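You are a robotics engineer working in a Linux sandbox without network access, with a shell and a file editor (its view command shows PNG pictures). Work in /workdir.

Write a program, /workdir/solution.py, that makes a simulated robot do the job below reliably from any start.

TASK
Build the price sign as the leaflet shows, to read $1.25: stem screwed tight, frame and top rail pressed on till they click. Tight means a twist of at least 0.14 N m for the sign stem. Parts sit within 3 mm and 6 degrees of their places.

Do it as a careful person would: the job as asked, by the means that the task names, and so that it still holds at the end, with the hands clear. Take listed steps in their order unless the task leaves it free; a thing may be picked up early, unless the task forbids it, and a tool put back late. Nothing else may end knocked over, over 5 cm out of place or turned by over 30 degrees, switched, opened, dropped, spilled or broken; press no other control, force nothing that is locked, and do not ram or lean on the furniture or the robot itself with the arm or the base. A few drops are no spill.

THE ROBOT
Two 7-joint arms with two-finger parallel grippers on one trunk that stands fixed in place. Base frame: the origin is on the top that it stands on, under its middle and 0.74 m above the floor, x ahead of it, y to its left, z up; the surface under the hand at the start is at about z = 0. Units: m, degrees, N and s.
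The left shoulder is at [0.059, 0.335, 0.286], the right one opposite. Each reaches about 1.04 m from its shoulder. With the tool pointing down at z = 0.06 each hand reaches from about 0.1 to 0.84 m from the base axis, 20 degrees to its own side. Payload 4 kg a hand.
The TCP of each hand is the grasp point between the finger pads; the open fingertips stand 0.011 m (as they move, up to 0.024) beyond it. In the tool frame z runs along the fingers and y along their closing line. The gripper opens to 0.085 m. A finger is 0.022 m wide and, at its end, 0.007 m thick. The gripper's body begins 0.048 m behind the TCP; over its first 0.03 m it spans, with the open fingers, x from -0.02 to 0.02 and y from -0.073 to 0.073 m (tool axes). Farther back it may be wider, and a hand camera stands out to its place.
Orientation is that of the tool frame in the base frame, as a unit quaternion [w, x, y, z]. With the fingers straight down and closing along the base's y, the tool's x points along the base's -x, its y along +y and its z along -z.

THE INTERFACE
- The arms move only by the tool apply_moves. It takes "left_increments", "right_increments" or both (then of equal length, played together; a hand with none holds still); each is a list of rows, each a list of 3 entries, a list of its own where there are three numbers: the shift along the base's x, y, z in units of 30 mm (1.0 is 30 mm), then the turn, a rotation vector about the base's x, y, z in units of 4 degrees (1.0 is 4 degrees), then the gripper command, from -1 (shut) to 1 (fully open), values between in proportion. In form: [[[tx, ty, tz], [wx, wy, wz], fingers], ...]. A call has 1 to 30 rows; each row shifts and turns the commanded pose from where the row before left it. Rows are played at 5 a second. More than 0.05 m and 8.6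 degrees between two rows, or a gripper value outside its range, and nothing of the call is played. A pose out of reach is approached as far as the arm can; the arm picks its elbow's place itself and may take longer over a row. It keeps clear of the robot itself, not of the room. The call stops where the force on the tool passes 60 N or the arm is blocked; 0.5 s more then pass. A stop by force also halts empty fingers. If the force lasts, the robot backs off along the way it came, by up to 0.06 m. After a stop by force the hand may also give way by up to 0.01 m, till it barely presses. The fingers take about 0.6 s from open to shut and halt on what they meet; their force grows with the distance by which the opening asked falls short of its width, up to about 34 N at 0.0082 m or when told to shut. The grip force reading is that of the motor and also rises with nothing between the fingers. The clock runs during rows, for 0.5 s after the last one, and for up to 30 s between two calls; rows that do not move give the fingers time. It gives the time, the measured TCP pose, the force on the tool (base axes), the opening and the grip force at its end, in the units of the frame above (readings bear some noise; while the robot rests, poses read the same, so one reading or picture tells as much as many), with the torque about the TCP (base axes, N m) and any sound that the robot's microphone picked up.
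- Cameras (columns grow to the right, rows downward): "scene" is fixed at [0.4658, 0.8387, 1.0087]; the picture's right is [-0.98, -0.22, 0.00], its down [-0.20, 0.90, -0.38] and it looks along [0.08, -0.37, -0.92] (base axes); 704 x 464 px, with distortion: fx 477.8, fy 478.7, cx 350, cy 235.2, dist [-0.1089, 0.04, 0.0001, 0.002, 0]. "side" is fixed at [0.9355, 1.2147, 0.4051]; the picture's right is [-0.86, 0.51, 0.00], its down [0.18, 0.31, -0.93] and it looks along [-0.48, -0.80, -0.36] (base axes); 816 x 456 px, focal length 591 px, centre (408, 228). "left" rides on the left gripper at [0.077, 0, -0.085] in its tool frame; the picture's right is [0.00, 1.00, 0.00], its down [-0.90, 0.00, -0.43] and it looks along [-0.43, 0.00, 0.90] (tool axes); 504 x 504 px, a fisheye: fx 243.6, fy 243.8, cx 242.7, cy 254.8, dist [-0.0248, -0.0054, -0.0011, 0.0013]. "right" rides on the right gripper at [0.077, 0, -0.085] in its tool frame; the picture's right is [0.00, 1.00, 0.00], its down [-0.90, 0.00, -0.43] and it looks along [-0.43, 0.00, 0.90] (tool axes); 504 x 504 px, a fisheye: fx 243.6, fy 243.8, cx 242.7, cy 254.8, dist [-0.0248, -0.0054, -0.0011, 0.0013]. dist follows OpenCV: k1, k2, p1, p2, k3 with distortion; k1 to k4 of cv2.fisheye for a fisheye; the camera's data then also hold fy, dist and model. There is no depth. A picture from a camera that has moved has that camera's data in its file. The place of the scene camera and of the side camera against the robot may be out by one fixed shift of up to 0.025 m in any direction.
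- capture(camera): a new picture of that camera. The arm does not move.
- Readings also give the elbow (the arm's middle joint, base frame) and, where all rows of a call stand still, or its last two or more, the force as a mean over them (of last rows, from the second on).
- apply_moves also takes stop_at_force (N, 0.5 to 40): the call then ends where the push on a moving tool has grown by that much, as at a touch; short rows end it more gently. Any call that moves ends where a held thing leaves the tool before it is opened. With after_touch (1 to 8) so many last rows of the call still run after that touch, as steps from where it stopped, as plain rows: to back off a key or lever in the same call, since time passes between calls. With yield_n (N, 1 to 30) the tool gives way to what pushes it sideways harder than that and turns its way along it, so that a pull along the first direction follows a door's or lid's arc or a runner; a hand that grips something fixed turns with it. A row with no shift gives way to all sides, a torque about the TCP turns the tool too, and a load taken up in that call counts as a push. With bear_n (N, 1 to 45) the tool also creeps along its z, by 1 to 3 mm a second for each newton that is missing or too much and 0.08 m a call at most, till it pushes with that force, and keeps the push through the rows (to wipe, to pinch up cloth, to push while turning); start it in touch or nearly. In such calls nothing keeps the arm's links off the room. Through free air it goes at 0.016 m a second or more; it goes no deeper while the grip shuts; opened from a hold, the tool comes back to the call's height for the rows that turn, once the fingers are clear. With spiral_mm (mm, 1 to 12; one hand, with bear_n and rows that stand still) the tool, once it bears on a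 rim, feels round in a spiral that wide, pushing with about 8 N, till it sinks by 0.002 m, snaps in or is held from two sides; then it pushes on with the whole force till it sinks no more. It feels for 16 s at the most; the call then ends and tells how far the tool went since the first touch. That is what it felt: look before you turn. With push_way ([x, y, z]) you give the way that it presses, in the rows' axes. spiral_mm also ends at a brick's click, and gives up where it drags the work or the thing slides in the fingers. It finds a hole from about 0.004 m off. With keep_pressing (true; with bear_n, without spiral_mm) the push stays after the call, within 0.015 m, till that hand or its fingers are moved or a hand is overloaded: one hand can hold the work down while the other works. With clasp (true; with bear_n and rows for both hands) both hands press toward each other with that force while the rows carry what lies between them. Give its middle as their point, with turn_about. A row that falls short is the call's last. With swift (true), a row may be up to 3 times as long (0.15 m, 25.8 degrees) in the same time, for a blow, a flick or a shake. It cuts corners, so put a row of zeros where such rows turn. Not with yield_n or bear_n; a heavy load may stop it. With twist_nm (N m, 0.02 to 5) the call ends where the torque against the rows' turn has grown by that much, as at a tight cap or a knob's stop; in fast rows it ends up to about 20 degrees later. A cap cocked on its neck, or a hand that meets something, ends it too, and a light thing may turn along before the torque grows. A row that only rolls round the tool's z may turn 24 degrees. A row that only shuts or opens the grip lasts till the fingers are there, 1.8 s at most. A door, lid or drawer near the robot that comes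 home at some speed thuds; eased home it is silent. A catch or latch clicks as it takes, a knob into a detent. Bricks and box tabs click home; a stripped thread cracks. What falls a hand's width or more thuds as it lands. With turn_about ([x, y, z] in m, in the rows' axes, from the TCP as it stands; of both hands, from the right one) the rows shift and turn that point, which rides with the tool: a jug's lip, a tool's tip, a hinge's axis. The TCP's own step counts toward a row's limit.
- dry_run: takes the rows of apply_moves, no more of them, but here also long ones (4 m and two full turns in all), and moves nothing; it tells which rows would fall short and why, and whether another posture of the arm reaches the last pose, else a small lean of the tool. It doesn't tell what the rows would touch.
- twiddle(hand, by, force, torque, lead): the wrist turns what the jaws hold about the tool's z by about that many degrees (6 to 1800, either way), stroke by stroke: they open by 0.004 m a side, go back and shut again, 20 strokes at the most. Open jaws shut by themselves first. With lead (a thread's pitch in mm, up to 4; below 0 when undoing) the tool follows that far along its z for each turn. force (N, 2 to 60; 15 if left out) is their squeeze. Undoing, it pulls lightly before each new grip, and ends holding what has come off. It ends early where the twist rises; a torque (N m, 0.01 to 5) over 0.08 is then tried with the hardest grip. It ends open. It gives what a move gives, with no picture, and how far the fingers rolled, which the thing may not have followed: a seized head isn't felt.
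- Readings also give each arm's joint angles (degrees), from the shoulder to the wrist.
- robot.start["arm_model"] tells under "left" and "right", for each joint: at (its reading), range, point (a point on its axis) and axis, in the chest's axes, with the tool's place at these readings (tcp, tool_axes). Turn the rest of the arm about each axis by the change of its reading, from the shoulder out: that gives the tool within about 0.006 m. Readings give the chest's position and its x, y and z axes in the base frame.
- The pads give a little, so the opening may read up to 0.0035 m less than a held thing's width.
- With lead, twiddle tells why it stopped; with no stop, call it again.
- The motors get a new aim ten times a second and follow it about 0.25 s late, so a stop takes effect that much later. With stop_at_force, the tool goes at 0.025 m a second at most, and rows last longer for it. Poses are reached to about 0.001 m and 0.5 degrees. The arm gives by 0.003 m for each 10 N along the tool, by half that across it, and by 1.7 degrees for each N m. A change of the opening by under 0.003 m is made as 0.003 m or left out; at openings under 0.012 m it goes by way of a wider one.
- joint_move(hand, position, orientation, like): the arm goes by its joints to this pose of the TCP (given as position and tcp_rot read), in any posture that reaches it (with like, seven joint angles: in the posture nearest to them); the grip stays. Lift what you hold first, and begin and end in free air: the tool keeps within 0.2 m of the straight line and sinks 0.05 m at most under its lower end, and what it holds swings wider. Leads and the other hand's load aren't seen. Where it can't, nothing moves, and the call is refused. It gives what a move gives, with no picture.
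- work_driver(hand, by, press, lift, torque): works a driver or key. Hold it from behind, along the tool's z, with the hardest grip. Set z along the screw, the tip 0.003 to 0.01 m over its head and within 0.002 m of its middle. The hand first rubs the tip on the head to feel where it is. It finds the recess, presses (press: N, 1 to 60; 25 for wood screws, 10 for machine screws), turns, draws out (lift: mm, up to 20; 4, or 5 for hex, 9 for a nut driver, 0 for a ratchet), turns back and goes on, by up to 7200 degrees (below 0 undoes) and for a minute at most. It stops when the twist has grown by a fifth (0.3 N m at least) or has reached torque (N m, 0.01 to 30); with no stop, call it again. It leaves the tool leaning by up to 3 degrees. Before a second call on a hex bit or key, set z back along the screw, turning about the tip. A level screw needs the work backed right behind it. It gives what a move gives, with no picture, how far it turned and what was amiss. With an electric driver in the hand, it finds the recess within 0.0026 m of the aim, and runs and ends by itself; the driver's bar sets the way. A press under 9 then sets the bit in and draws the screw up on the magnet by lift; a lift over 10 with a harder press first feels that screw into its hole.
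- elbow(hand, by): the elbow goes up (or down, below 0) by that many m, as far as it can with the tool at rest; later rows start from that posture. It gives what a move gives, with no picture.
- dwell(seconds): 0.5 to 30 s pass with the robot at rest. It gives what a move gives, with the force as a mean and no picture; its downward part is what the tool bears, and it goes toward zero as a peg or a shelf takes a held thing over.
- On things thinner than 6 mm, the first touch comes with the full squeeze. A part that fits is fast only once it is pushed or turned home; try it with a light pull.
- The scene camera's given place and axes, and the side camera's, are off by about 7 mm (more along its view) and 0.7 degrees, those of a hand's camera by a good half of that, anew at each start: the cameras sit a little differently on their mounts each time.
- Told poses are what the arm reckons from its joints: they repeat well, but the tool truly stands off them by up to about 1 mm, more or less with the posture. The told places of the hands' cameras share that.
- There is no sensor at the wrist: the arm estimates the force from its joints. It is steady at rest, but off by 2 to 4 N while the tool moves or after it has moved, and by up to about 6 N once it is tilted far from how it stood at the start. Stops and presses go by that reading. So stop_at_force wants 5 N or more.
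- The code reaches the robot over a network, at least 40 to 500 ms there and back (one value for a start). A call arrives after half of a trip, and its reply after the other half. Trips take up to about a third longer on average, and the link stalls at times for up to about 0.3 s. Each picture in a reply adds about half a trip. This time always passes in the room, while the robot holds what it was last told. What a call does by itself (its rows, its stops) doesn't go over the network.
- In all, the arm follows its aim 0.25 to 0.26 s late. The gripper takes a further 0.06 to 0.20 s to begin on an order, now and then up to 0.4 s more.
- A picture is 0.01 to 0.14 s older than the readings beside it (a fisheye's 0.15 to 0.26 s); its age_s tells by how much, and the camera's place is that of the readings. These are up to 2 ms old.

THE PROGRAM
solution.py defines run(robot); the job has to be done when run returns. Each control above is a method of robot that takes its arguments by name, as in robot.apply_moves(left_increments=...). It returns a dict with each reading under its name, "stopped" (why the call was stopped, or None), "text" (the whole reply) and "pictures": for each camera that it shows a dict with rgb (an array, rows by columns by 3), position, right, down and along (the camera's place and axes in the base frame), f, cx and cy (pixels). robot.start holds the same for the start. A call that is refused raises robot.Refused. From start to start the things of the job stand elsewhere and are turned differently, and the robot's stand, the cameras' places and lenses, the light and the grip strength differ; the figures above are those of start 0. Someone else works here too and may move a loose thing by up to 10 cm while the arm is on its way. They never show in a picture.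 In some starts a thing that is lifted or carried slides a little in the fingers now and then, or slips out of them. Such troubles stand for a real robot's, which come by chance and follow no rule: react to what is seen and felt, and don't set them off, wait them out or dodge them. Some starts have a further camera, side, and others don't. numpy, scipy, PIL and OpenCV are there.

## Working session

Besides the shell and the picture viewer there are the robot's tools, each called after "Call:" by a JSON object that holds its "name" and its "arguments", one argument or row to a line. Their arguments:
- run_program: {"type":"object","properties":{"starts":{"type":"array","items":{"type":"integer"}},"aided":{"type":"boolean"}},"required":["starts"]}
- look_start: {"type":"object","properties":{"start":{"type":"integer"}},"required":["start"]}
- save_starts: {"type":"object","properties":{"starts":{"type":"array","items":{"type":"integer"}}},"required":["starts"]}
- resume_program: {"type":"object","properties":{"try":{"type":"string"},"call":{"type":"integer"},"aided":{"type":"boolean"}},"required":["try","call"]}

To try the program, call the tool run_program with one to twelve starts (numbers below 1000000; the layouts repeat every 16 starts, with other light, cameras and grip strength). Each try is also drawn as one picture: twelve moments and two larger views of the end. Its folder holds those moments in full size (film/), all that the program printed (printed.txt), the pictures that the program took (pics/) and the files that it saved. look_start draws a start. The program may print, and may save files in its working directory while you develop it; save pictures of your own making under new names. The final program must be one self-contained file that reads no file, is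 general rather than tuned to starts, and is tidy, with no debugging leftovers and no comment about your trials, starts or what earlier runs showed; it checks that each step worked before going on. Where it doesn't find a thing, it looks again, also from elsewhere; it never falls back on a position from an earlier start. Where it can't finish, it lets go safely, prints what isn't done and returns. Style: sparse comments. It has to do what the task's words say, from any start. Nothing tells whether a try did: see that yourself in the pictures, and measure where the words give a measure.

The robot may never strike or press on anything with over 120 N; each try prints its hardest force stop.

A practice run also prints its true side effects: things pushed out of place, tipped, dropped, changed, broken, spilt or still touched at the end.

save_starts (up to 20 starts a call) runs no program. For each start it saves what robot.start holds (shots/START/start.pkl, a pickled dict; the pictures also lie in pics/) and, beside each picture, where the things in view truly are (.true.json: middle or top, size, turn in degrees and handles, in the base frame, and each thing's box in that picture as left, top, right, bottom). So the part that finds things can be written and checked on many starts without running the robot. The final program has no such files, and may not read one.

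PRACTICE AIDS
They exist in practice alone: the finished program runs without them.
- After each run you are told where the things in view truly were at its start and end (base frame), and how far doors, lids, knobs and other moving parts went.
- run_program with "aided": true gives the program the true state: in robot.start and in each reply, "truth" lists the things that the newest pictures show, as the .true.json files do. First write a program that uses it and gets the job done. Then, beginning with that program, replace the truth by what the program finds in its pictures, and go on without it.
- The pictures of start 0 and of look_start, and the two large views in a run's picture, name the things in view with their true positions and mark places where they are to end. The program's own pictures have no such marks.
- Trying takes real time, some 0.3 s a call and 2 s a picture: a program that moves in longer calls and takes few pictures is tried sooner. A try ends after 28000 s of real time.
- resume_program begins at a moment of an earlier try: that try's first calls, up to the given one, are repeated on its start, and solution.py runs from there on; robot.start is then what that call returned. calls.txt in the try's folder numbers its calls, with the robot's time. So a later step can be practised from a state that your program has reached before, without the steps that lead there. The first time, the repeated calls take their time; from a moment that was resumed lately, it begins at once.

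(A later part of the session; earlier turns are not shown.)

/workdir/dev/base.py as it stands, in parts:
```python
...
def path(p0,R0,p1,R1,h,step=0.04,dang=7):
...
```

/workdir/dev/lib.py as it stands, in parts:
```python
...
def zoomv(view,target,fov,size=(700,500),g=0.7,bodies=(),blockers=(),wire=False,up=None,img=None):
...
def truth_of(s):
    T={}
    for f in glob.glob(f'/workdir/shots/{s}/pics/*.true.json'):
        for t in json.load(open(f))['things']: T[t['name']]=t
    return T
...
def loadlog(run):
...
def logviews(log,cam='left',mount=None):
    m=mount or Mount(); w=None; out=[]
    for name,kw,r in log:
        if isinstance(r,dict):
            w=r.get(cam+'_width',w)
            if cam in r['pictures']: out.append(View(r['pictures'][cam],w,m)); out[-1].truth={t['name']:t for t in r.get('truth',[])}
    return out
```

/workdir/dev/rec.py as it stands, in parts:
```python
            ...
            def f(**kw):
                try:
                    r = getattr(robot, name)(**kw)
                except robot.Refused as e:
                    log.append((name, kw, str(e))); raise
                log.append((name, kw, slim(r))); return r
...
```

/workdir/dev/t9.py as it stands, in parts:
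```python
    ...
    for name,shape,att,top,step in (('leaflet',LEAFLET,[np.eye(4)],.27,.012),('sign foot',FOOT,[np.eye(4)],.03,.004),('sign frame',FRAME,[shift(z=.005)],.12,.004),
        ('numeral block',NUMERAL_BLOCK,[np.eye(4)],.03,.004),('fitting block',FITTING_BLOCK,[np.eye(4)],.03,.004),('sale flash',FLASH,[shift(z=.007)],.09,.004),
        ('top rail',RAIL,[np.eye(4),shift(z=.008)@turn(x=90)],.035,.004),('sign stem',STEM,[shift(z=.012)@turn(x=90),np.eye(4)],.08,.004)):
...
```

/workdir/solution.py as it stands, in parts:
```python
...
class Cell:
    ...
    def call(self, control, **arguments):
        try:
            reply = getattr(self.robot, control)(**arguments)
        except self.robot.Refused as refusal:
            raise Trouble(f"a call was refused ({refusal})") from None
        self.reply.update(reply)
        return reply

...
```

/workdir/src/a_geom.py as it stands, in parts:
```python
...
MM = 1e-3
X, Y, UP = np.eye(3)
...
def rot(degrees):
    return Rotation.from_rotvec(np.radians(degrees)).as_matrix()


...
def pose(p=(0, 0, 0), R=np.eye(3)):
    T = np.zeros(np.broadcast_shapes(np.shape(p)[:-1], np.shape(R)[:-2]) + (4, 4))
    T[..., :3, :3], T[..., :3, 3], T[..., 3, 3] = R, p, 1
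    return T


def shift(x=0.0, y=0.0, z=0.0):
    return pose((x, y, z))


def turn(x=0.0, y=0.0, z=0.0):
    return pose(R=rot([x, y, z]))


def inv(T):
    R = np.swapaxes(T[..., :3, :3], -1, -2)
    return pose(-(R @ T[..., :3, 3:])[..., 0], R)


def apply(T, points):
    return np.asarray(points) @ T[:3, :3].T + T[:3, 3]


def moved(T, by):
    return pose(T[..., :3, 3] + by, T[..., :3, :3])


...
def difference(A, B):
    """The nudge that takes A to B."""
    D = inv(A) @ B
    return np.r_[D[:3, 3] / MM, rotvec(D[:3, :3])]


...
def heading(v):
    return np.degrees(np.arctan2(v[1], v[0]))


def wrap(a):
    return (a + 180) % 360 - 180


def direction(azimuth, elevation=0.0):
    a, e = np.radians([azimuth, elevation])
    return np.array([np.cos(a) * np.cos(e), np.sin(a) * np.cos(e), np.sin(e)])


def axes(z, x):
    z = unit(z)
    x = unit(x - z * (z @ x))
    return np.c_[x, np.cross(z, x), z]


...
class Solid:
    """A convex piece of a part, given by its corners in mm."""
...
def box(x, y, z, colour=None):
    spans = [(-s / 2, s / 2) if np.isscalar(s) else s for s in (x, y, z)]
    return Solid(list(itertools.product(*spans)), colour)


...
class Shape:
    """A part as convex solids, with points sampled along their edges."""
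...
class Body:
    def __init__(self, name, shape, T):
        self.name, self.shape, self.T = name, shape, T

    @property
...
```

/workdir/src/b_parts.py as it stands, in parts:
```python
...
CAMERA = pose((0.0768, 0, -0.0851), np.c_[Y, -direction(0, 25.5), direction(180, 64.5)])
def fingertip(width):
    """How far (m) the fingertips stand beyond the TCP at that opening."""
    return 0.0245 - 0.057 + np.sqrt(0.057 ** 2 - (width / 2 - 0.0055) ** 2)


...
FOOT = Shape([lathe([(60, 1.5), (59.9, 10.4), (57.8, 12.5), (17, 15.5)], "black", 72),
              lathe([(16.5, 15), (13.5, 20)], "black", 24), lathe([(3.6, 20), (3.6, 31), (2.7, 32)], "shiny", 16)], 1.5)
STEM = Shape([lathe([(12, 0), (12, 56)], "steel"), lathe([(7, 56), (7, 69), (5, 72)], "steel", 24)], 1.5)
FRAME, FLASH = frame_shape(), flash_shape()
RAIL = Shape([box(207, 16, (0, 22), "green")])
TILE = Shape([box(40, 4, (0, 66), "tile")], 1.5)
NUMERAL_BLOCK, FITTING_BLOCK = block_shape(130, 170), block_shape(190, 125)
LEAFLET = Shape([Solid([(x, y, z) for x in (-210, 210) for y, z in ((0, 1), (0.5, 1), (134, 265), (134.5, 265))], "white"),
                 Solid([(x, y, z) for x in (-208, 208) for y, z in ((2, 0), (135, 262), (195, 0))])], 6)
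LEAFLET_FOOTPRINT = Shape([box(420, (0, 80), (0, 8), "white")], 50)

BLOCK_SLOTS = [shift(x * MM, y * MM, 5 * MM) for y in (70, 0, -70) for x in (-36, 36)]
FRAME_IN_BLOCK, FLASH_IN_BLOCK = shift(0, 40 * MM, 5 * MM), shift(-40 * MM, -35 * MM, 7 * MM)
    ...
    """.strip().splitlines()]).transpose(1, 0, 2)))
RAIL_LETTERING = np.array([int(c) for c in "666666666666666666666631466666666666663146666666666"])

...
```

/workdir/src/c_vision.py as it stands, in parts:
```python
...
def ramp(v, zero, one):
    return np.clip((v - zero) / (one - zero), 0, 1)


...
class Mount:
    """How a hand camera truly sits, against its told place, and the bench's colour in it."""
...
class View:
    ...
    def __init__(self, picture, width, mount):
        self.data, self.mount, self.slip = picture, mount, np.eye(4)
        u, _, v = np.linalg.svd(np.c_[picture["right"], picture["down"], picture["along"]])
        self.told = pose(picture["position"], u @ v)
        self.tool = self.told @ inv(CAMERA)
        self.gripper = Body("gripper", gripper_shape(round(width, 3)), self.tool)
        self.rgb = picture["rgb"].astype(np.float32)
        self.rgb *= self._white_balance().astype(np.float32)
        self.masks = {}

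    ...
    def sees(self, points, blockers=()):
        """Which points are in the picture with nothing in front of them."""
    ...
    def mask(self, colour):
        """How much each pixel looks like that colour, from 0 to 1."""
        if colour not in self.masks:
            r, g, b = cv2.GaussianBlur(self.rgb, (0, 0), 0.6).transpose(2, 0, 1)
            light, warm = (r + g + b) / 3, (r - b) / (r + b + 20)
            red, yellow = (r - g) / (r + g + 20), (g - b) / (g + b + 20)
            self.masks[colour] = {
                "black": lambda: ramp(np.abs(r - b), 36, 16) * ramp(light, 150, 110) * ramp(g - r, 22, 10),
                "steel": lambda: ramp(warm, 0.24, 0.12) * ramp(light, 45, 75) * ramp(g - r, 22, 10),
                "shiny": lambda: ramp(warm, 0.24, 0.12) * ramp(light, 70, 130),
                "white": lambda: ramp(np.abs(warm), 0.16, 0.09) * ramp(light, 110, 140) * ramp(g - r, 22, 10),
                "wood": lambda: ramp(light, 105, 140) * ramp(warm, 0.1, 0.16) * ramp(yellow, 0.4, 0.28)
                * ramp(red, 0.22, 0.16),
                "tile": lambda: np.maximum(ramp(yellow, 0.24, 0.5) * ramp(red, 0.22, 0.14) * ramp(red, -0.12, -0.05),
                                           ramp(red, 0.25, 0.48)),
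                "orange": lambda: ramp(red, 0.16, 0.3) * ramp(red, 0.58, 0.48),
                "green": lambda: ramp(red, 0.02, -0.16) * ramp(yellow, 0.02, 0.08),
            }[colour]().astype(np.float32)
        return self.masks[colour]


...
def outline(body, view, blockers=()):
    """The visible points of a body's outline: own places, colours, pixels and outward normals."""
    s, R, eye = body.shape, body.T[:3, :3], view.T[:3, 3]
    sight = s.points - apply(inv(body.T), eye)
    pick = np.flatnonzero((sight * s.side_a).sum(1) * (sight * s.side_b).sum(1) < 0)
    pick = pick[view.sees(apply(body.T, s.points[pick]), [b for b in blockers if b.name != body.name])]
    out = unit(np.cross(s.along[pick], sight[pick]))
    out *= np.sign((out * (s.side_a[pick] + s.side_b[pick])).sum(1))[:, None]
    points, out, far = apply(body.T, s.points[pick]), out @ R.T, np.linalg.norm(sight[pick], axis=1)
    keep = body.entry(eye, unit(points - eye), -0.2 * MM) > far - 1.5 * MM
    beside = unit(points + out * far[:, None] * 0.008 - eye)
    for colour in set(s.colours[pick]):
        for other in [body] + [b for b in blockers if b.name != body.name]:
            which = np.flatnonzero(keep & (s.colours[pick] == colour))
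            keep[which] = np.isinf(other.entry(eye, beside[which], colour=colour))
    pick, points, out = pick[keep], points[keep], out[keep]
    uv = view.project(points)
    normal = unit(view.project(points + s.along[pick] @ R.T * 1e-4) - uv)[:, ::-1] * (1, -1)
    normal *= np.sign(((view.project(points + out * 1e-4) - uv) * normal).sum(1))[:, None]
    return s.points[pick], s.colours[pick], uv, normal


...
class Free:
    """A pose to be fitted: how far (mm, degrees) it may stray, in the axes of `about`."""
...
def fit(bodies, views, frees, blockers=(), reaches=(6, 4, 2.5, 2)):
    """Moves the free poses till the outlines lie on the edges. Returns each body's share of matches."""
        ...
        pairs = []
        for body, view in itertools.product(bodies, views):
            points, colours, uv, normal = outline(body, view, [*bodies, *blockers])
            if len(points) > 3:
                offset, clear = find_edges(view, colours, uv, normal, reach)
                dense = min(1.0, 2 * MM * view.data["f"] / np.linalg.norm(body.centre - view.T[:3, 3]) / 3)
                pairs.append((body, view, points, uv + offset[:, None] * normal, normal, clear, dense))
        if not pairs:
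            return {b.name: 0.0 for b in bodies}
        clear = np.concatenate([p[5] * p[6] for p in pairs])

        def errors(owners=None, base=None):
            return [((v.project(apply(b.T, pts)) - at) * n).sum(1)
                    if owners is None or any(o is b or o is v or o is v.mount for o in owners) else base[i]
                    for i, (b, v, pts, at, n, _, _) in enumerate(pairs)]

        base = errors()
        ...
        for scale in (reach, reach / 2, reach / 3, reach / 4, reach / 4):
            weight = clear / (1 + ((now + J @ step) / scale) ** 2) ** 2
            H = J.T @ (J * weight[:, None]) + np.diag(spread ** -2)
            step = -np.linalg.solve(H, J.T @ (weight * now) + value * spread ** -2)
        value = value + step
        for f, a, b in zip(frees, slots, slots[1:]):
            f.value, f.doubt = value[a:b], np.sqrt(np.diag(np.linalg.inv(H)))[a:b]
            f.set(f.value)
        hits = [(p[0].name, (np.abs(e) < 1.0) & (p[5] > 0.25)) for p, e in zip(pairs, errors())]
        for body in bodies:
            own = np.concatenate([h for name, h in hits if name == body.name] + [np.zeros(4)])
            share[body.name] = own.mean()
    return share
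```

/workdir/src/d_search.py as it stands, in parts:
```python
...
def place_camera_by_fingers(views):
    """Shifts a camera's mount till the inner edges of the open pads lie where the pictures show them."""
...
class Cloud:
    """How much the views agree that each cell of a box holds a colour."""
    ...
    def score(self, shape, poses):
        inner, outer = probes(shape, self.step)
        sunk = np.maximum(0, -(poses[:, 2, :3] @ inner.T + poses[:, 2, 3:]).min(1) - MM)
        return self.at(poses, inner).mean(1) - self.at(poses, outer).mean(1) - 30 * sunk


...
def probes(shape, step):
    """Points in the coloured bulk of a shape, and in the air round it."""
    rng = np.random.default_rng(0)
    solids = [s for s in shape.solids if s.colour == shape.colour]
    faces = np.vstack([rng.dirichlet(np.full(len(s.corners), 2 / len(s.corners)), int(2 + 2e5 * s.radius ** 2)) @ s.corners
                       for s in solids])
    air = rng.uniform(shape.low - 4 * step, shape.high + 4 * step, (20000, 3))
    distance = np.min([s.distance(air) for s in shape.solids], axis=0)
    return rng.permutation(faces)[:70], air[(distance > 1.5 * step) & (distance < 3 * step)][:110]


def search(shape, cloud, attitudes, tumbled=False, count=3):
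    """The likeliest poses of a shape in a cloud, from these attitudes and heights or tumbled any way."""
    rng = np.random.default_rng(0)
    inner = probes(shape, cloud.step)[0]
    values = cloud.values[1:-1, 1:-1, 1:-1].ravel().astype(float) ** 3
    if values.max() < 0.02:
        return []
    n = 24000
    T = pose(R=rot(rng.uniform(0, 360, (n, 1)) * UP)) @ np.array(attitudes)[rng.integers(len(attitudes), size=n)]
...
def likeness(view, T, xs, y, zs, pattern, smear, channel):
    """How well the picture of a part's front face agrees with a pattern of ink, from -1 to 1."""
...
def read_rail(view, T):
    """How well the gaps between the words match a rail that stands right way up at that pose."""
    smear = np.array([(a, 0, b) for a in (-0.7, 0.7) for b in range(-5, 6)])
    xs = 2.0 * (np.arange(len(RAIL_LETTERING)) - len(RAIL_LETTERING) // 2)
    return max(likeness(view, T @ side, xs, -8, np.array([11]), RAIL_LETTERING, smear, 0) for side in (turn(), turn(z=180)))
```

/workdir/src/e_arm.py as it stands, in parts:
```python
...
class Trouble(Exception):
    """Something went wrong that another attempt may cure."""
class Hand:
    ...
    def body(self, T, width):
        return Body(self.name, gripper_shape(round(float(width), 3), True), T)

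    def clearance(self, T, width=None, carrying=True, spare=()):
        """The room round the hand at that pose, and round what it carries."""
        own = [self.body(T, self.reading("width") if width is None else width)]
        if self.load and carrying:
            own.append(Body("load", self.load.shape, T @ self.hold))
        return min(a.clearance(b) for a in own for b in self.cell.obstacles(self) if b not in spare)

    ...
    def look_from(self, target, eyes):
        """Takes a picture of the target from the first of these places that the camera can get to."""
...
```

```bash
cd /workdir; python - <<'E'
import re
p='src/c_vision.py'; s=open(p).read()
s=s.replace("""    pick = pick[view.sees(apply(body.T, s.points[pick]), [b for b in blockers if b.name != body.name])]
""","""    others = [b for b in blockers if b is not body]
    pick = pick[view.sees(apply(body.T, s.points[pick]), others)]
""").replace("for other in [body] + [b for b in blockers if b.name != body.name]:","for other in [body, *others]:")
s=s.replace("return {b.name: 0.0 for b in bodies}","return dict.fromkeys(bodies, 0.0)")
s=s.replace("hits = [(p[0].name, (np.abs","hits = [(p[0], (np.abs").replace("[h for name, h in hits if name == body.name]","[h for b, h in hits if b is body]").replace("share[body.name] = own.mean()","share[body] = own.mean()")
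open(p,'w').write(s)
p='src/a_geom.py'; s=open(p).read()
s=s.replace("""    def __init__(self, name, shape, T):
        self.name, self.shape, self.T = name, shape, T
""","""    def __init__(self, shape, T):
        self.shape, self.T = shape, T
""")
open(p,'w').write(s)
p='src/c_vision.py'; s=open(p).read()
s=s.replace('Body("gripper", gripper_shape','Body(gripper_shape'); open(p,'w').write(s)
p='src/b_parts.py'; s=open(p).read()
i=s.index("RAIL_LETTERING ="); 
s=s[:i]+'''RAIL_GAPS = (-1.7, 29.3)


class Grip:
    """A pose of the tool in a part's axes, with the width (m) that it holds and the opening to come with."""

    def __init__(self, T, width, opening, cost):
        self.T, self.width, self.opening, self.cost = T, width, opening, cost


def grips(cost, width, opening, closing, way, deepest, tilts=(0,)):
    """Grips that come along `way`, or tilted from it about the closing line, with the pads reaching `deepest`."""
    found = []
    for tilt, side in itertools.product(tilts, (1, -1)):
        along = rot(closing * tilt) @ way
        tip = (deepest - way * 11 * abs(np.sin(np.radians(tilt)))) * MM
        R = axes(along, side * np.cross(closing, along))
        found.append(Grip(pose(tip - along * fingertip(width * MM), R), width * MM, opening * MM,
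                          cost + abs(tilt - tilts[0]) / 80))
    return found


def either(make):
    return make(1) + make(-1)


def flip(shape, axis):
    return pose(shape.centre) @ pose(R=rot(180 * axis)) @ pose(-shape.centre)


class Kind:
    """A part's shape with the turns that leave it alike to the eye, its ways of lying, and its grips."""

    def __init__(self, shape, flips=(), tips=(0,), holds=()):
        self.shape, self.grips = shape, holds
        self.flips = [np.eye(4)] + [flip(shape, axis) for axis in flips]
        self.rests = [moved(T, -UP * apply(T, shape.corners)[:, 2].min()) for T in [turn(x=a) for a in tips]]


STEM_KIND = Kind(STEM, [Y], (-90, 0), grips(0, 24, 45, X, Y, (0, 10.5, 26), (-40, -30, -50))
                 + [g for a in range(0, 180, 30) for g in grips(0, 24, 45, direction(a), -UP, (0, 0, 28))])
FRAME_KIND = Kind(FRAME, [UP], (93.3, -93.3), grips(0, 11.5, 32, Y, -UP, (0, 0, 41), (0, 12, -12, 24, -24))
                  + either(lambda s: either(lambda t: grips(2, 54, 72, UP, s * Y, (t * 45.5, s * 4, 47), (0, 20, -20))))
                  + either(lambda s: grips(2, 24, 45, X, s * Y, (0, s * 10, 7), (0, s * 25)))
                  + either(lambda s: grips(3, 11.5, 36, Y, s * X, (s * -76, 0, 45), (0, 25, -25))))
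TILE_KIND = Kind(TILE, [X, Y, UP], (90,), grips(0, 4, 20, Y, -UP, (0, 0, 48), (0, 15, -15, 30, -30))
                 + grips(2, 4, 26, Y, UP, (0, 0, 22), (0, 25, -25, 45, -45))
                 + either(lambda s: grips(2, 4, 26, Y, s * X, (0, 0, 13), (0, s * -25)))
                 + either(lambda s: [g for z in (13, 33, 53)
                                     for g in grips(2, 40, 50, X, s * Y, (0, s * 1.7, z), (0, 20, -20))])
                 + either(lambda s: grips(3, 66, 76, UP, s * Y, (0, s * 1.7, 33), (0, 15, -15))))
FLASH_KIND = Kind(FLASH, [UP], (90,), grips(0, 3, 20, Y, -UP, (0, 0, 45), (0, 12, -12, 24, -24, 36, -36))
                  + either(lambda s: grips(2, 3, 26, Y, s * X, (s * -18, 0, 42), (0, 25, -25)))
                  + either(lambda s: grips(2, 24, 34, X, s * Y, (0, s * 1.2, -1.5), (0, s * 20)))
                  + either(lambda s: grips(3, 73, 84, UP, s * Y, (0, s * 1.2, 36.5), (0, 20, -20))))
RAIL_KIND = Kind(RAIL, [Y], (90, 0), grips(0, 16, 36, Y, -UP, (0, 0, 5), (0, 15, -15, 30, -30))
                 + either(lambda s: grips(0, 22, 40, UP, s * Y, (0, s * -2.2, 11)))
                 + either(lambda s: grips(1, 22, 40, UP, s * Y, (0, s * 6, 11), (0, 25, -25)))
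                 + grips(2, 16, 36, Y, UP, (0, 0, 18), (0, 25, -25))
                 + either(lambda s: grips(3, 16, 40, Y, s * X, (s * -80, 0, 11), (0, 25, -25))))


class Thing(Body):
    """A thing on the bench, and what is known of it."""

    def __init__(self, name, kind, seat=None, place=np.eye(4)):
        super().__init__(kind.shape, place)
        self.name, self.kind, self.seat = name, kind, seat
        self.lost, self.fallen, self.askew, self.way_known = True, False, False, False

    @property
    def root(self):
        return self.seat.root if self.seat else self
'''
open(p,'w').write(s)
p='src/d_search.py'; s=open(p).read()
s=s.replace("""    xs = 2.0 * (np.arange(len(RAIL_LETTERING)) - len(RAIL_LETTERING) // 2)
    return max(likeness(view, T @ side, xs, -8, np.array([11]), RAIL_LETTERING, smear, 0) for side in (turn(), turn(z=180)))""",
"""    xs = np.arange(-50, 51, 2.0)
    ink = -np.exp(-0.5 * ((xs[:, None] - RAIL_GAPS) / 2) ** 2).sum(1)
    return max(likeness(view, T @ side, xs, -8, np.array([11]), ink, smear, 0) for side in (turn(), turn(z=180)))""")
s=s.replace('''def search(shape, cloud''','''def merged(bodies):
    """The bodies as one shape in the first one's axes, led by the colour that is easiest to find."""
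    if bodies[0].shape is LEAFLET:
        return LEAFLET_FOOTPRINT
    solids = [Solid(apply(inv(bodies[0].T) @ b.T, s.corners) / MM, s.colour) for b in bodies for s in b.shape.solids]
    return Shape(sorted(solids, key=lambda s: s.colour in (None, "wood")), 50)


def search(shape, cloud''')
open(p,'w').write(s)
p='src/e_arm.py'; s=open(p).read()
s=s.replace("Body(self.name, gripper_shape","Body(gripper_shape").replace('Body("load", self.load','Body(self.load')
open(p,'w').write(s)
E
cat > src/f_cell.py <<'E'


# ---------------------------------------------------------------- the workplace

BENCH = pose((0.55, 0.55, 0), rot([0, 0, 45]))
FRONT = heading(BENCH[:3, 1])
TOP = Body(Shape([box(1600, (-480, 140), (-40, 0))]), BENCH)
SURROUNDINGS = [TOP] + [Body(Shape([solid]), BENCH) for solid in (
    box(2400, (-500, -400), (0, 1200)), box((-900, -420), (-480, 140), (0, 130)), box((400, 900), (-480, 140), (0, 170)))]
UNSEEN = Body(Shape([box(900, (-400, -130), (0, 275)), box(900, (-130, 140), (0, 200))]), BENCH)
WORK_AREA = np.array([(-0.42, -0.44, 0), (0.40, 0.14, 0.27)])
SURVEY = (((-250, 120, 400), (-160, -50)), ((-190, -110, 440), (-160, -30)), ((110, -70, 440), (150, -30)),
          ((210, 130, 390), (150, -50)), ((-30, 230, 360), (-20, -60)))
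ON_THE_LEVEL = np.array([1, 1, 0, 0, 0, 1])


class Cell:
    """The robot, the things on its bench, and what keeps the knowledge of them true."""

    def __init__(self, robot):
        self.robot, self.reply = robot, dict(robot.start)
        self.hands = self.left, self.right = Hand(self, "left"), Hand(self, "right")
        self.leaflet, self.foot = Thing("leaflet", Kind(LEAFLET)), Thing("foot", Kind(FOOT))
        self.numeral_block = Thing("numeral block", Kind(NUMERAL_BLOCK, [UP]))
        self.fitting_block = Thing("fitting block", Kind(FITTING_BLOCK, [UP]))
        self.frame = Thing("frame", FRAME_KIND, self.fitting_block, FRAME_IN_BLOCK)
        self.flash = Thing("flash", FLASH_KIND, self.fitting_block, FLASH_IN_BLOCK)
        self.tiles = [Thing("tile", TILE_KIND, self.numeral_block, slot) for slot in BLOCK_SLOTS]
        self.rail, self.stem = Thing("rail", RAIL_KIND), Thing("stem", STEM_KIND)
        self.things = [self.leaflet, self.foot, self.fitting_block, self.frame, self.flash, self.numeral_block,
                       *self.tiles, self.rail, self.stem]
        self.frame.way_known = self.flash.way_known = True
        self.surveys = 0

    def call(self, control, **arguments):
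        try:
            reply = getattr(self.robot, control)(**arguments)
        except self.robot.Refused as refusal:
            raise Trouble(f"a call was refused ({refusal})") from None
        self.reply.update(reply)
        return reply

    def other(self, hand):
        return self.right if hand is self.left else self.left

    def holder(self, thing):
        return next((hand for hand in self.hands if hand.load is thing), None)

    def known(self, but=()):
        return [t for t in self.things if not t.lost and t not in but]

    def group(self, root):
        return [t for t in self.things if t.root is root]

    def obstacles(self, hand):
        other = self.other(hand)
        return [*SURROUNDINGS, *self.known([hand.load]), other.body(other.aim)] + [UNSEEN] * self.leaflet.lost

    def put(self, root, T):
        change = T @ inv(root.T)
        for thing in self.group(root):
            thing.T = change @ thing.T

    def match(self, root, views, spread, reaches):
        """Fits a thing, with all that sits in it, to the views. Returns the share of its outline that matches."""
        group = self.group(root)
        spread = np.full(6, spread) * (1 if root.askew else ON_THE_LEVEL)
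        free = Free(root, spread, riders=[t for t in group if t is not root])
        return np.mean([*fit(group, views, [free], self.known(group), reaches).values()])

    def locate(self, root, views, region=WORK_AREA):
        """Searches the views for a thing, with all that sits in it."""
        group, before = self.group(root), root.T
        shape = merged([root] + [t for t in group if t is not root])
        low, high = region.copy()
        rests = [shift(z=level) @ T for T in root.kind.rests for level in (0, 0.019)[:1 + root.fallen]]
        if not root.fallen:
            high[2] = max(apply(T, shape.corners)[:, 2].max() for T in rests) + 0.012
        cloud = Cloud(views, shape.colour, self.known(group), BENCH, low, high, 0.01 if root is self.leaflet else 0.004)
        found = []
        for askew in (False, True)[:1 + root.fallen]:
            for T in search(shape, cloud, rests, askew):
                bulk = cloud.score(shape, T[None])[0]
                turns = root.kind.flips[:1 + (root.shape is not TILE)]
                for turned in [turn(), shift(y=0.08) @ turn(z=180)] if root is self.leaflet else turns:
                    root.askew = askew
                    self.put(root, T @ turned)
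                    share = self.match(root, views, 6, (8, 5, 3, 2))
                    found.append((share + bulk - 0.1 * askew, root.T, askew))
                    note("cand", root, share, bulk)  #DEV
        score, T, root.askew = max(found, key=lambda f: f[0], default=(0, before, False))
        self.put(root, T)
        for thing in group:
            thing.lost = score < 0.6

    def calibrate(self, views):
        """Finds the left camera's turn from how its views of the same things agree."""
        mount, roots = self.left.mount, [t for t in (self.foot, self.fitting_block, self.numeral_block) if not t.lost]
        for reaches in (4, 3, 2), (2, 2):
            bodies = [t for root in roots for t in self.group(root)]
            frees = [Free(root, 3 * ON_THE_LEVEL, riders=self.group(root)[1:]) for root in roots]
            frees.append(Free(mount, [0.3] * 3 + [0.5] * 3, inv(CAMERA)))
            fit(bodies, views, frees, self.known(bodies), reaches)
            place_camera_by_fingers(views)

    def survey(self):
        """Looks the bench over, from other places each time, and finds what isn't where it was."""
        views, rng = [], np.random.default_rng(self.surveys)
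        for eye, target in SURVEY:
            eye = eye + rng.uniform(-50, 50, 3) * (self.surveys > 0)
            eyes = [apply(BENCH, eye * (k, 1, 1) * MM) for k in (1, 0.8, 0.6)]
            views.append(self.left.look_from(apply(BENCH, np.r_[target, 0] * MM), eyes))
        self.study([v for v in views if v])

    def study(self, views):
        first, self.surveys = self.surveys == 0, self.surveys + 1
        if first:
            place_camera_by_fingers(views)
        for root in [t for t in self.things if t.root is t and not self.holder(t)]:
            if first and root is self.rail:
                self.calibrate(views)
            if root.lost or self.match(root, views, 3, (4, 3, 2)) < 0.4:
                self.locate(root, views)
E
cat > dev/t7.py <<'E'
from lib import *
RUNS={int(d.split('start')[-1]):os.path.basename(d) for d in glob.glob('/workdir/runs/01[34]_start*')}
class FakeRobot:
    def __init__(s,start): s.start=start
NAMES={'foot':'sign foot','frame':'sign frame','flash':'sale flash','rail':'top rail','stem':'sign stem'}
def err(t,TT):
    n=NAMES.get(t.name,t.name)
    if t.shape is TILE: n=min((k for k in TT if 'tile' in k),key=lambda k:np.linalg.norm(t.centre-TT[k]['centre']))
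    if n not in TT: return '?'
    d=(t.centre-TT[n]['centre'])*1000
    return '%s(%.1f %.1f %.0f y%.1f)'%('LOST' if t.lost else '',*d,wrap(heading(t.T[:3,2 if t.shape is STEM else 0])-TT[n]['yaw']))
E
cat > dev/t13.py <<'E'
from t7 import *
import lib
for s,r in sorted(RUNS.items()):
    if len(sys.argv)>1 and str(s) not in sys.argv[1:]: continue
    log=loadlog(r); c=Cell(FakeRobot(log[0][2])); V=logviews(log,mount=c.left.mount); TT=truth_of(s); C={}
    lib.note=lambda k,root,a,b: C.setdefault(root.name,[]).append('%.2f+%.2f'%(a,b))
    t0=time.process_time(); c.study(V[1:6]); print(s,'%.0fs'%(time.process_time()-t0),difference(np.eye(4),c.left.mount.T))
    for t in c.things:
        if t.root is t: print('   %-14s'%t.name,err(t,TT),' '.join(C.get(t.name,[])))
    print('   ',err(c.frame,TT),err(c.flash,TT),err(c.tiles[0],TT))
    pickle.dump(([t.T for t in c.things],c.left.mount.T),open(f'st{s}.pkl','wb'))
E
cd dev; export OMP_NUM_THREADS=1 OPENBLAS_NUM_THREADS=1; python t13.py 0 1 2 & python t13.py 7 8 > /tmp/b.txt; wait; cat /tmp/b.txt
```

```text
0 11s [-2.94 -2.44  6.06  0.1   0.    0.42]
   leaflet        ? 0.09+0.43 0.07+0.43 0.07+0.41 0.12+0.41 0.07+0.40 0.09+0.40
   foot           (2.4 -0.4 -1 y-55.5) 0.91+0.68 0.91+0.68 0.91+0.68
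   fitting block  ? 0.21+0.65 0.05+0.65 0.74+0.62 0.19+0.62 0.21+0.59 0.05+0.59
   numeral block  (1.5 -0.3 -1 y0.2) 0.78+0.44 0.78+0.44 0.51+0.32 0.50+0.32 0.47+0.31 0.47+0.31
   rail           (0.7 1.0 3 y179.3) 0.51+0.41 0.51+0.41 0.58+0.39 0.59+0.39 0.53+0.38 0.53+0.38
   stem           (0.9 -0.9 0 y-0.3) 0.43+0.76 0.34+0.76 0.31+0.60 0.36+0.60 0.44+0.59 0.40+0.59
    (1.6 0.4 -0 y-0.5) (2.1 -0.0 -1 y-0.5) (1.7 -0.6 -0 y0.2)
1 11s [ 0.69 -0.75 -4.04  0.12 -0.02  0.01]
   leaflet        ? 0.36+0.35 0.07+0.35 0.60+0.35 0.10+0.35 0.05+0.34 0.59+0.34
   foot           (-1.9 -0.1 -1 y-96.3) 0.92+0.68 0.92+0.68 0.92+0.68
   fitting block  ? 0.22+0.62 0.05+0.62 0.76+0.58 0.21+0.58 0.76+0.58 0.21+0.58
   numeral block  (-1.8 1.2 -1 y-0.4) 0.88+0.42 0.88+0.42 0.54+0.30 0.54+0.30 0.56+0.29 0.56+0.29
   rail           (0.4 0.0 3 y179.3) 0.54+0.36 0.54+0.36 0.68+0.36 0.69+0.36 0.66+0.36 0.66+0.36
   stem           (2.3 -0.8 0 y1.1) 0.38+0.70 0.32+0.70 0.26+0.57 0.37+0.57 0.03+0.55 0.08+0.55
    (-1.9 -0.5 0 y0.3) (-1.6 -0.2 -0 y0.3) (-1.2 0.4 -0 y-0.4)
2 10s [ 3.54 -4.31  2.57  0.35 -0.09 -0.11]
   leaflet        ? 0.10+0.41 0.18+0.41 0.08+0.39 0.07+0.39 0.10+0.39 0.21+0.39
   foot           (0.2 1.4 -1 y-68.3) 0.68+0.67 0.68+0.67 0.67+0.67
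   fitting block  (0.6 0.0 -1 y-0.1) 0.19+0.66 0.05+0.66 0.74+0.66 0.15+0.66 0.19+0.61 0.03+0.61
   numeral block  (-0.8 1.8 -1 y0.2) 0.83+0.47 0.83+0.47 0.51+0.32 0.51+0.32 0.36+0.30 0.36+0.30
   rail           (0.3 3.1 3 y179.5) 0.71+0.53 0.71+0.53 0.63+0.51 0.63+0.51 0.71+0.49 0.71+0.49
   stem           (2.3 1.7 0 y-1.1) 0.36+0.74 0.30+0.74 0.23+0.64 0.37+0.64 0.37+0.56 0.31+0.56
    (0.7 0.8 -0 y-0.1) (0.4 0.2 -1 y-0.1) (-0.6 1.4 -0 y0.2)
7 11s [ 1.19  0.08  7.04  0.21 -0.02  0.39]
   leaflet        ? 0.07+0.42 0.49+0.42 0.10+0.42 0.13+0.42 0.07+0.42 0.12+0.42
   foot           (-0.0 1.1 -1 y100.3) 0.84+0.68 0.85+0.68 0.85+0.67
   fitting block  (-0.6 1.9 -1 y0.2) 0.22+0.65 0.05+0.65 0.75+0.63 0.18+0.63 0.44+0.60 0.10+0.60
   numeral block  (-0.2 1.0 -1 y0.0) 0.84+0.44 0.84+0.44 0.55+0.33 0.55+0.33 0.37+0.30 0.37+0.30
   rail           (-0.7 1.4 0 y179.9) 0.47+0.49 0.47+0.49 0.33+0.47 0.32+0.47 0.64+0.44 0.64+0.44
   stem           (1.5 0.4 0 y-0.7) 0.59+0.78 0.45+0.78 0.54+0.63 0.56+0.63 0.60+0.58 0.44+0.58
    (-1.0 1.2 -0 y0.2) (-0.4 1.4 -1 y0.2) (0.6 1.6 -0 y0.0)
8 11s [ 1.69  1.21 -6.05  0.08 -0.43  0.02]
   leaflet        (3.7 -2.0 -0 y0.2) 0.18+0.48 0.54+0.48 0.31+0.46 0.17+0.46 0.05+0.45 0.16+0.45
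   foot           (1.7 1.4 -1 y103.9) 0.81+0.68 0.82+0.67 0.81+0.67
   fitting block  (1.5 1.0 -1 y0.1) 0.19+0.63 0.04+0.63 0.19+0.57 0.02+0.57 0.67+0.57 0.19+0.57
   numeral block  (0.8 1.3 -1 y-179.7) 0.74+0.40 0.74+0.40 0.44+0.31 0.44+0.31 0.32+0.27 0.32+0.27
   rail           (2.1 1.2 -0 y0.1) 0.64+0.76 0.64+0.76 0.64+0.71 0.64+0.71 0.64+0.70 0.64+0.70
   stem           (2.3 2.0 0 y-6.7) 0.46+0.76 0.36+0.76 0.32+0.62 0.41+0.62 0.42+0.59 0.36+0.59
    (0.9 0.5 -0 y0.1) (1.6 0.9 -1 y0.1) (1.5 1.0 -0 y-179.7)
```

```bash
cd /workdir/dev; cat >> t7.py <<'E'
def loadcell(s):
    log=loadlog(RUNS[s]); c=Cell(FakeRobot(log[0][2])); V=logviews(log,mount=c.left.mount)
    Ts,c.left.mount.T=pickle.load(open(f'/workdir/dev/st{s}.pkl','rb'))
    for t,T in zip(c.things,Ts): t.T=T; t.lost=False
    TT=truth_of(s)
    for v in V: TT={**v.truth,**TT}
    return c,V,TT
def truerail(TT):
    t=TT['top rail']; return pose(t['centre'],rot([0,0,t['yaw']])@rot([t['tilt'],0,0]))@shift(z=-.011)
E
cat > t14.py <<'E'
from t7 import *
ims=[]
for s in (1,7):
    c,V,TT=loadcell(s); c.rail.T=truerail(TT); print(c.match(c.rail,V[1:6],3,(4,3,2)),err(c.rail,TT))
    ims.append(np.hstack([zoomv(V[k],c.rail.centre,34,(480,300),bodies=[c.rail]) for k in (1,3,5)]))
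cv2.imwrite('m.png',np.vstack(ims))
E
python t14.py
```

```text
0.5438448566610455 (-0.9 0.5 0 y-0.6)
0.640194489465154 (-0.7 1.4 0 y-0.1)
```

View /workdir/dev/m.png

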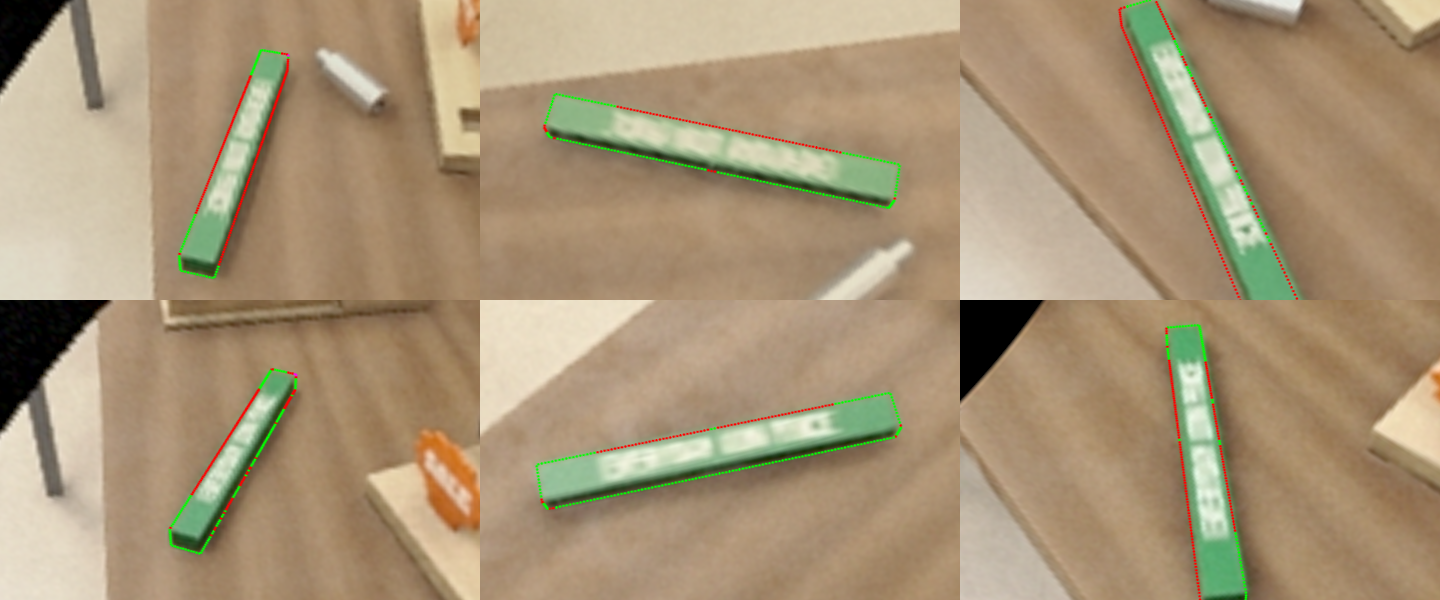

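```bash
cd /workdir/dev; cat > t15.py <<'E'
from t7 import *
FP=Shape([box(420,(0,30),(0,8),"white"),box(420,(30,190),(0,8))],50)
for s,r in sorted(RUNS.items()):
    log=loadlog(r); m=Mount(); V=logviews(log,mount=m); TT=truth_of(s)
    for v in V: TT={**v.truth,**TT}
    V=V[1:6]; place_camera_by_fingers(V)
    t=TT.get('leaflet'); out=[]
    for shape,top in ((LEAFLET_FOOTPRINT,.02),(LEAFLET,.27),(Shape([Solid([(x, y, z) for x in (-210, 210) for y, z in ((0, 1), (0.5, 1), (134, 265), (134.5, 265))], "white"),box(420,(0,200),(0,270))],50),.27)):
        cloud=Cloud(V,'white',[],BENCH,WORK_AREA[0],(.4,.14,top),.01)
        for T in search(shape,cloud,[np.eye(4)],count=2):
            if T[:3,1]@BENCH[:3,1]>0: T=T@shift(y=.08)@turn(z=180)
            b=Body(LEAFLET,T); T0=b.centre; sh=fit([b],V,[Free(b,20*ON_THE_LEVEL)],(),(20,14,8,5,3))[b]
            out.append('%.2f(%.0f)'%(sh,1000*np.linalg.norm(b.centre-T0))+(' e%.0f'%(1000*np.linalg.norm((b.centre-t['centre'])[:2])) if t else ''))
        out.append('|')
    print(s,*out)
E
python t15.py
```

```text
0 0.07(16) e54 0.10(28) e127 | 0.06(22) e124 0.06(28) e199 | 0.11(8) e213 0.07(20) e160 |
1 0.38(6) e94 0.61(17) e2 | 0.09(6) e139 0.10(23) e203 | 0.10(32) e207 0.10(38) e223 |
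2 0.07(4) e128 0.07(22) e64 | 0.10(30) e203 0.09(23) e160 | 0.08(37) e247 0.09(35) e226 |
3 0.59(10) e4 0.34(20) e93 | 0.09(20) e161 0.07(28) e202 | 0.07(20) e157 0.09(49) e239 |
4 0.51(6) e2 0.06(9) e62 | 0.05(23) e212 0.05(31) e222 | 0.08(22) e223 0.08(65) e319 |
5 0.36(5) e4 0.16(14) e96 | 0.09(18) e202 0.08(9) e135 | 0.08(24) e203 0.07(46) e228 |
7 0.49(15) e3 0.09(6) e121 | 0.09(29) e211 0.09(33) e165 | 0.07(19) e208 0.10(39) e223 |
8 0.55(9) e4 0.31(28) e92 | 0.05(36) e209 0.04(4) e157 | 0.05(31) e210 0.04(8) e157 |
10 0.13(10) e163 0.55(17) e2 | 0.08(9) e178 0.09(13) e225 | 0.08(17) e176 0.08(5) e199 |
13 0.53(21) e5 0.09(15) e133 | 0.07(27) e174 0.06(18) e125 | 0.10(34) e174 0.09(35) e238 |
```

```bash
cd /workdir/dev; cat > t16.py <<'E'
from t7 import *
ims=[]
for s in (0,2,10):
    log=loadlog(RUNS[s]); m=Mount(); V=logviews(log,mount=m)[1:6]; place_camera_by_fingers(V)
    cloud=Cloud(V,'white',[],BENCH,WORK_AREA[0],(.4,.14,.27),.01)
    ims.append(np.hstack([cv2.resize((cloud.values[:,:,k].T*255).astype(np.uint8),None,fx=4,fy=4,interpolation=0) for k in (1,6,12,20)]))
cv2.imwrite('m.png',np.vstack(ims))
E
python t16.py
```

```text
(no output)
```

View /workdir/dev/m.png

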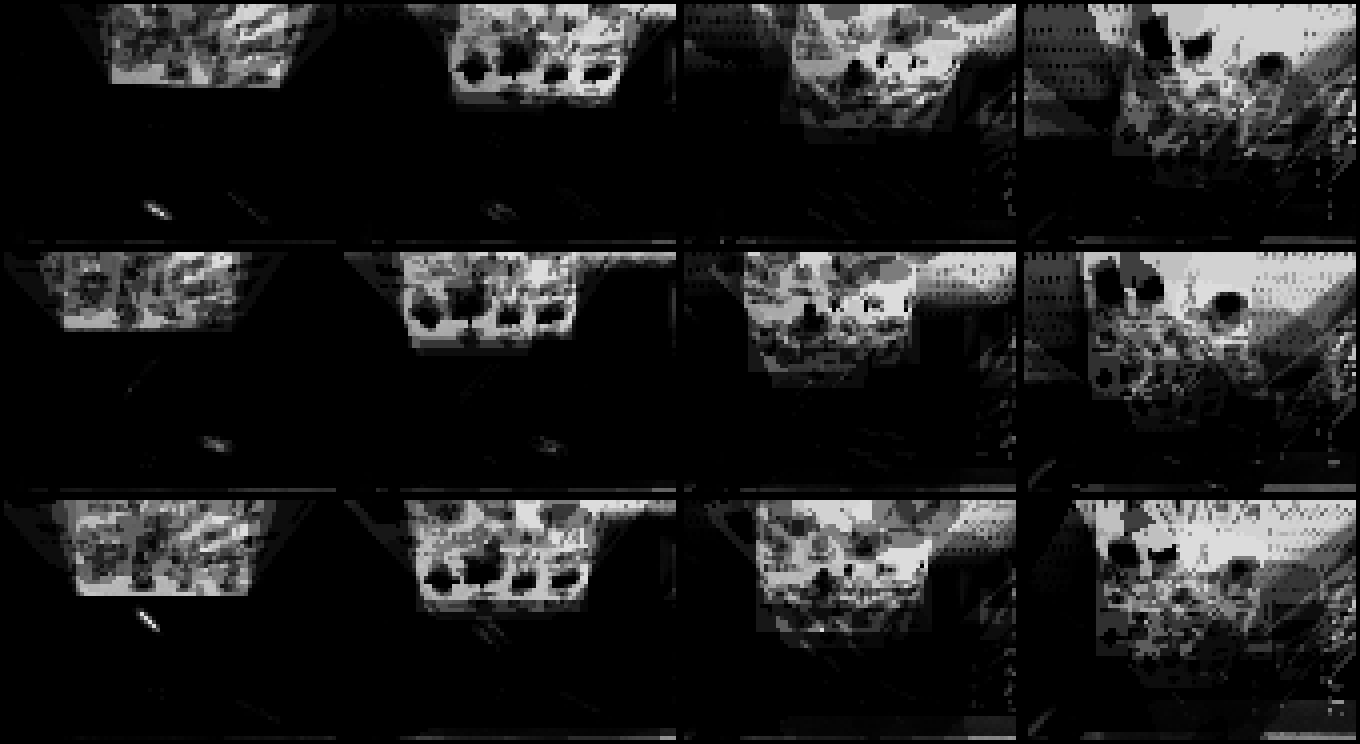

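```bash
cd /workdir; python - <<'E'
p='src/b_parts.py'; s=open(p).read()
s=s.replace('LEAFLET_FOOTPRINT = Shape([box(420, (0, 80), (0, 8), "white")], 50)','LEAFLET_FOOTPRINT = Shape([box(420, (0, 40), (0, 1), "white"), box(420, (40, 300), (0, 1))], 50)')
open(p,'w').write(s)
p='src/d_search.py'; s=open(p).read()
s=s.replace("""    air = rng.uniform(shape.low - 4 * step, shape.high + 4 * step, (20000, 3))
""","""    margin = 4 * step * (shape.high - shape.low > 2 * MM)
    air = rng.uniform(shape.low - margin, shape.high + margin, (20000, 3))
""")
open(p,'w').write(s)
p='src/f_cell.py'; s=open(p).read()
s=s.replace("""                turns = root.kind.flips[:1 + (root.shape is not TILE)]
                for turned in [turn(), shift(y=0.08) @ turn(z=180)] if root is self.leaflet else turns:
""","""                for turned in root.kind.flips[:2]:
""").replace("share = self.match(root, views, 6, (8, 5, 3, 2))","share = self.match(root, views, 6, (14, 8, 5, 3, 2)[root is not self.leaflet:])")
open(p,'w').write(s)
p='src/c_vision.py'; s=open(p).read()
s=s.replace('''"green": lambda: ramp(red, 0.02, -0.16) * ramp(yellow, 0.02, 0.08),''','''"green": lambda: cv2.morphologyEx(ramp(red, 0.02, -0.12) * ramp(yellow, 0.02, 0.08), cv2.MORPH_CLOSE,
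                                                  np.ones((9, 9))),''')
open(p,'w').write(s)
E
cd dev; sed -i 's/TT=truth_of(s); C={}/TT={k:t for v in V for k,t in v.truth.items()}; C={}/' t13.py; export OMP_NUM_THREADS=1 OPENBLAS_NUM_THREADS=1; python t13.py 0 1 2 3 4 > /tmp/a.txt & python t13.py 5 7 8 10 13 > /tmp/b.txt; wait; cat /tmp/a.txt /tmp/b.txt | grep -E "^[0-9]|leaflet|rail|LOST|stem" | cut -c1-120
```

```text
0 11s [-2.94 -2.44  6.06  0.1   0.    0.42]
   leaflet        LOST(18.3 -1.5 -1 y-178.8) 0.04+0.44 0.10+0.43 0.15+0.42
   rail           (0.6 1.1 3 y179.4) 0.52+0.63 0.52+0.63 0.61+0.63 0.61+0.63 0.49+0.58 0.49+0.58
   stem           (0.9 -0.9 0 y-0.3) 0.43+0.76 0.34+0.76 0.31+0.60 0.36+0.60 0.44+0.59 0.40+0.59
1 11s [ 0.69 -0.75 -4.04  0.12 -0.02  0.01]
   leaflet        (-0.5 -1.6 -1 y0.0) 0.60+0.39 0.23+0.37 0.14+0.36
   rail           (-0.0 0.2 3 y-1.3) 0.65+0.64 0.65+0.64 0.56+0.61 0.56+0.61 0.63+0.60 0.63+0.60
   stem           (2.4 -0.7 0 y1.0) 0.39+0.70 0.33+0.70 0.32+0.60 0.38+0.60 0.03+0.55 0.08+0.55
2 10s [ 3.54 -4.31  2.57  0.35 -0.09 -0.11]
   leaflet        (0.8 -2.3 -1 y0.2) 0.26+0.44 0.08+0.39 0.45+0.39
   rail           (0.3 3.2 3 y179.6) 0.60+0.76 0.60+0.76 0.68+0.76 0.68+0.76 0.68+0.71 0.68+0.71
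   stem           (2.2 1.7 0 y0.2) 0.33+0.74 0.33+0.74 0.24+0.62 0.27+0.62 0.35+0.57 0.28+0.57
3 10s [ 2.96 -1.99  3.03 -0.24 -0.1  -0.13]
   leaflet        (3.6 -2.7 -1 y0.2) 0.58+0.52 0.18+0.50 0.15+0.47
   rail           (-0.2 1.4 3 y-0.6) 0.62+0.72 0.62+0.72 0.55+0.69 0.55+0.69 0.53+0.67 0.52+0.67
   stem           (-1.4 0.5 0 y0.8) 0.63+0.76 0.53+0.76 0.63+0.62 0.53+0.62 0.47+0.61 0.63+0.61
4 11s [-4.64 -3.47  3.08 -0.27  0.38  0.03]
   leaflet        (2.3 0.9 -1 y0.2) 0.50+0.46 0.06+0.41 0.03+0.39
   rail           (-0.8 0.2 3 y0.1) 0.63+0.66 0.63+0.66 0.49+0.66 0.49+0.66 0.51+0.61 0.51+0.61
   stem           (1.3 1.0 0 y0.7) 0.55+0.77 0.43+0.77 0.38+0.62 0.56+0.62 0.54+0.59 0.40+0.59
5 10s [ 1.62  1.51 -4.05  0.49  0.09  0.32]
   leaflet        (-0.4 -3.4 -1 y0.2) 0.34+0.52 0.30+0.46 0.10+0.46
   rail           (0.2 -2.3 3 y-0.8) 0.61+0.64 0.61+0.64 0.51+0.62 0.51+0.62 0.61+0.60 0.61+0.60
   stem           (1.3 -1.4 0 y-6.2) 0.40+0.66 0.35+0.66 0.27+0.54 0.29+0.54 0.01+0.51 0.05+0.51
7 11s [ 1.19  0.08  7.04  0.21 -0.02  0.39]
   leaflet        (2.8 0.3 -1 y0.9) 0.27+0.48 0.49+0.45 0.09+0.43
   rail           (-0.6 1.4 0 y-0.1) 0.45+0.68 0.45+0.68 0.68+0.65 0.68+0.65 0.45+0.64 0.46+0.64
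   stem           (1.5 0.4 0 y-0.5) 0.59+0.77 0.44+0.77 0.53+0.64 0.55+0.64 0.61+0.58 0.44+0.58
8 10s [ 1.69  1.21 -6.05  0.08 -0.43  0.02]
   leaflet        (3.7 -2.2 -1 y0.2) 0.56+0.51 0.07+0.49 0.29+0.47
   rail           (2.1 1.2 0 y0.1) 0.67+0.79 0.67+0.79 0.66+0.74 0.66+0.74 0.51+0.72 0.51+0.72
   stem           (3.1 1.4 0 y-4.4) 0.44+0.76 0.39+0.76 0.34+0.64 0.36+0.64 0.43+0.59 0.39+0.59
10 10s [ 0.08 -4.   -4.83 -0.13  0.58  0.27]
   leaflet        (1.7 0.9 -1 y-0.3) 0.10+0.47 0.11+0.47 0.55+0.46
   rail           (0.7 0.7 3 y-0.3) 0.66+0.66 0.66+0.66 0.59+0.65 0.59+0.65 0.67+0.63 0.67+0.63
   stem           (-0.1 -0.8 0 y1.4) 0.47+0.78 0.41+0.78 0.37+0.66 0.47+0.66 0.47+0.58 0.38+0.58
13 11s [-1.13  3.3   3.73  0.12 -0.18  0.24]
   leaflet        (4.5 -1.3 -0 y0.2) 0.52+0.53 0.15+0.51 0.10+0.45
   rail           (0.7 1.6 0 y-0.3) 0.66+0.71 0.66+0.71 0.69+0.68 0.69+0.68 0.66+0.68 0.66+0.68
   stem           (1.0 3.2 0 y2.8) 0.45+0.76 0.44+0.76 0.38+0.62 0.38+0.62 0.47+0.59 0.44+0.59
```

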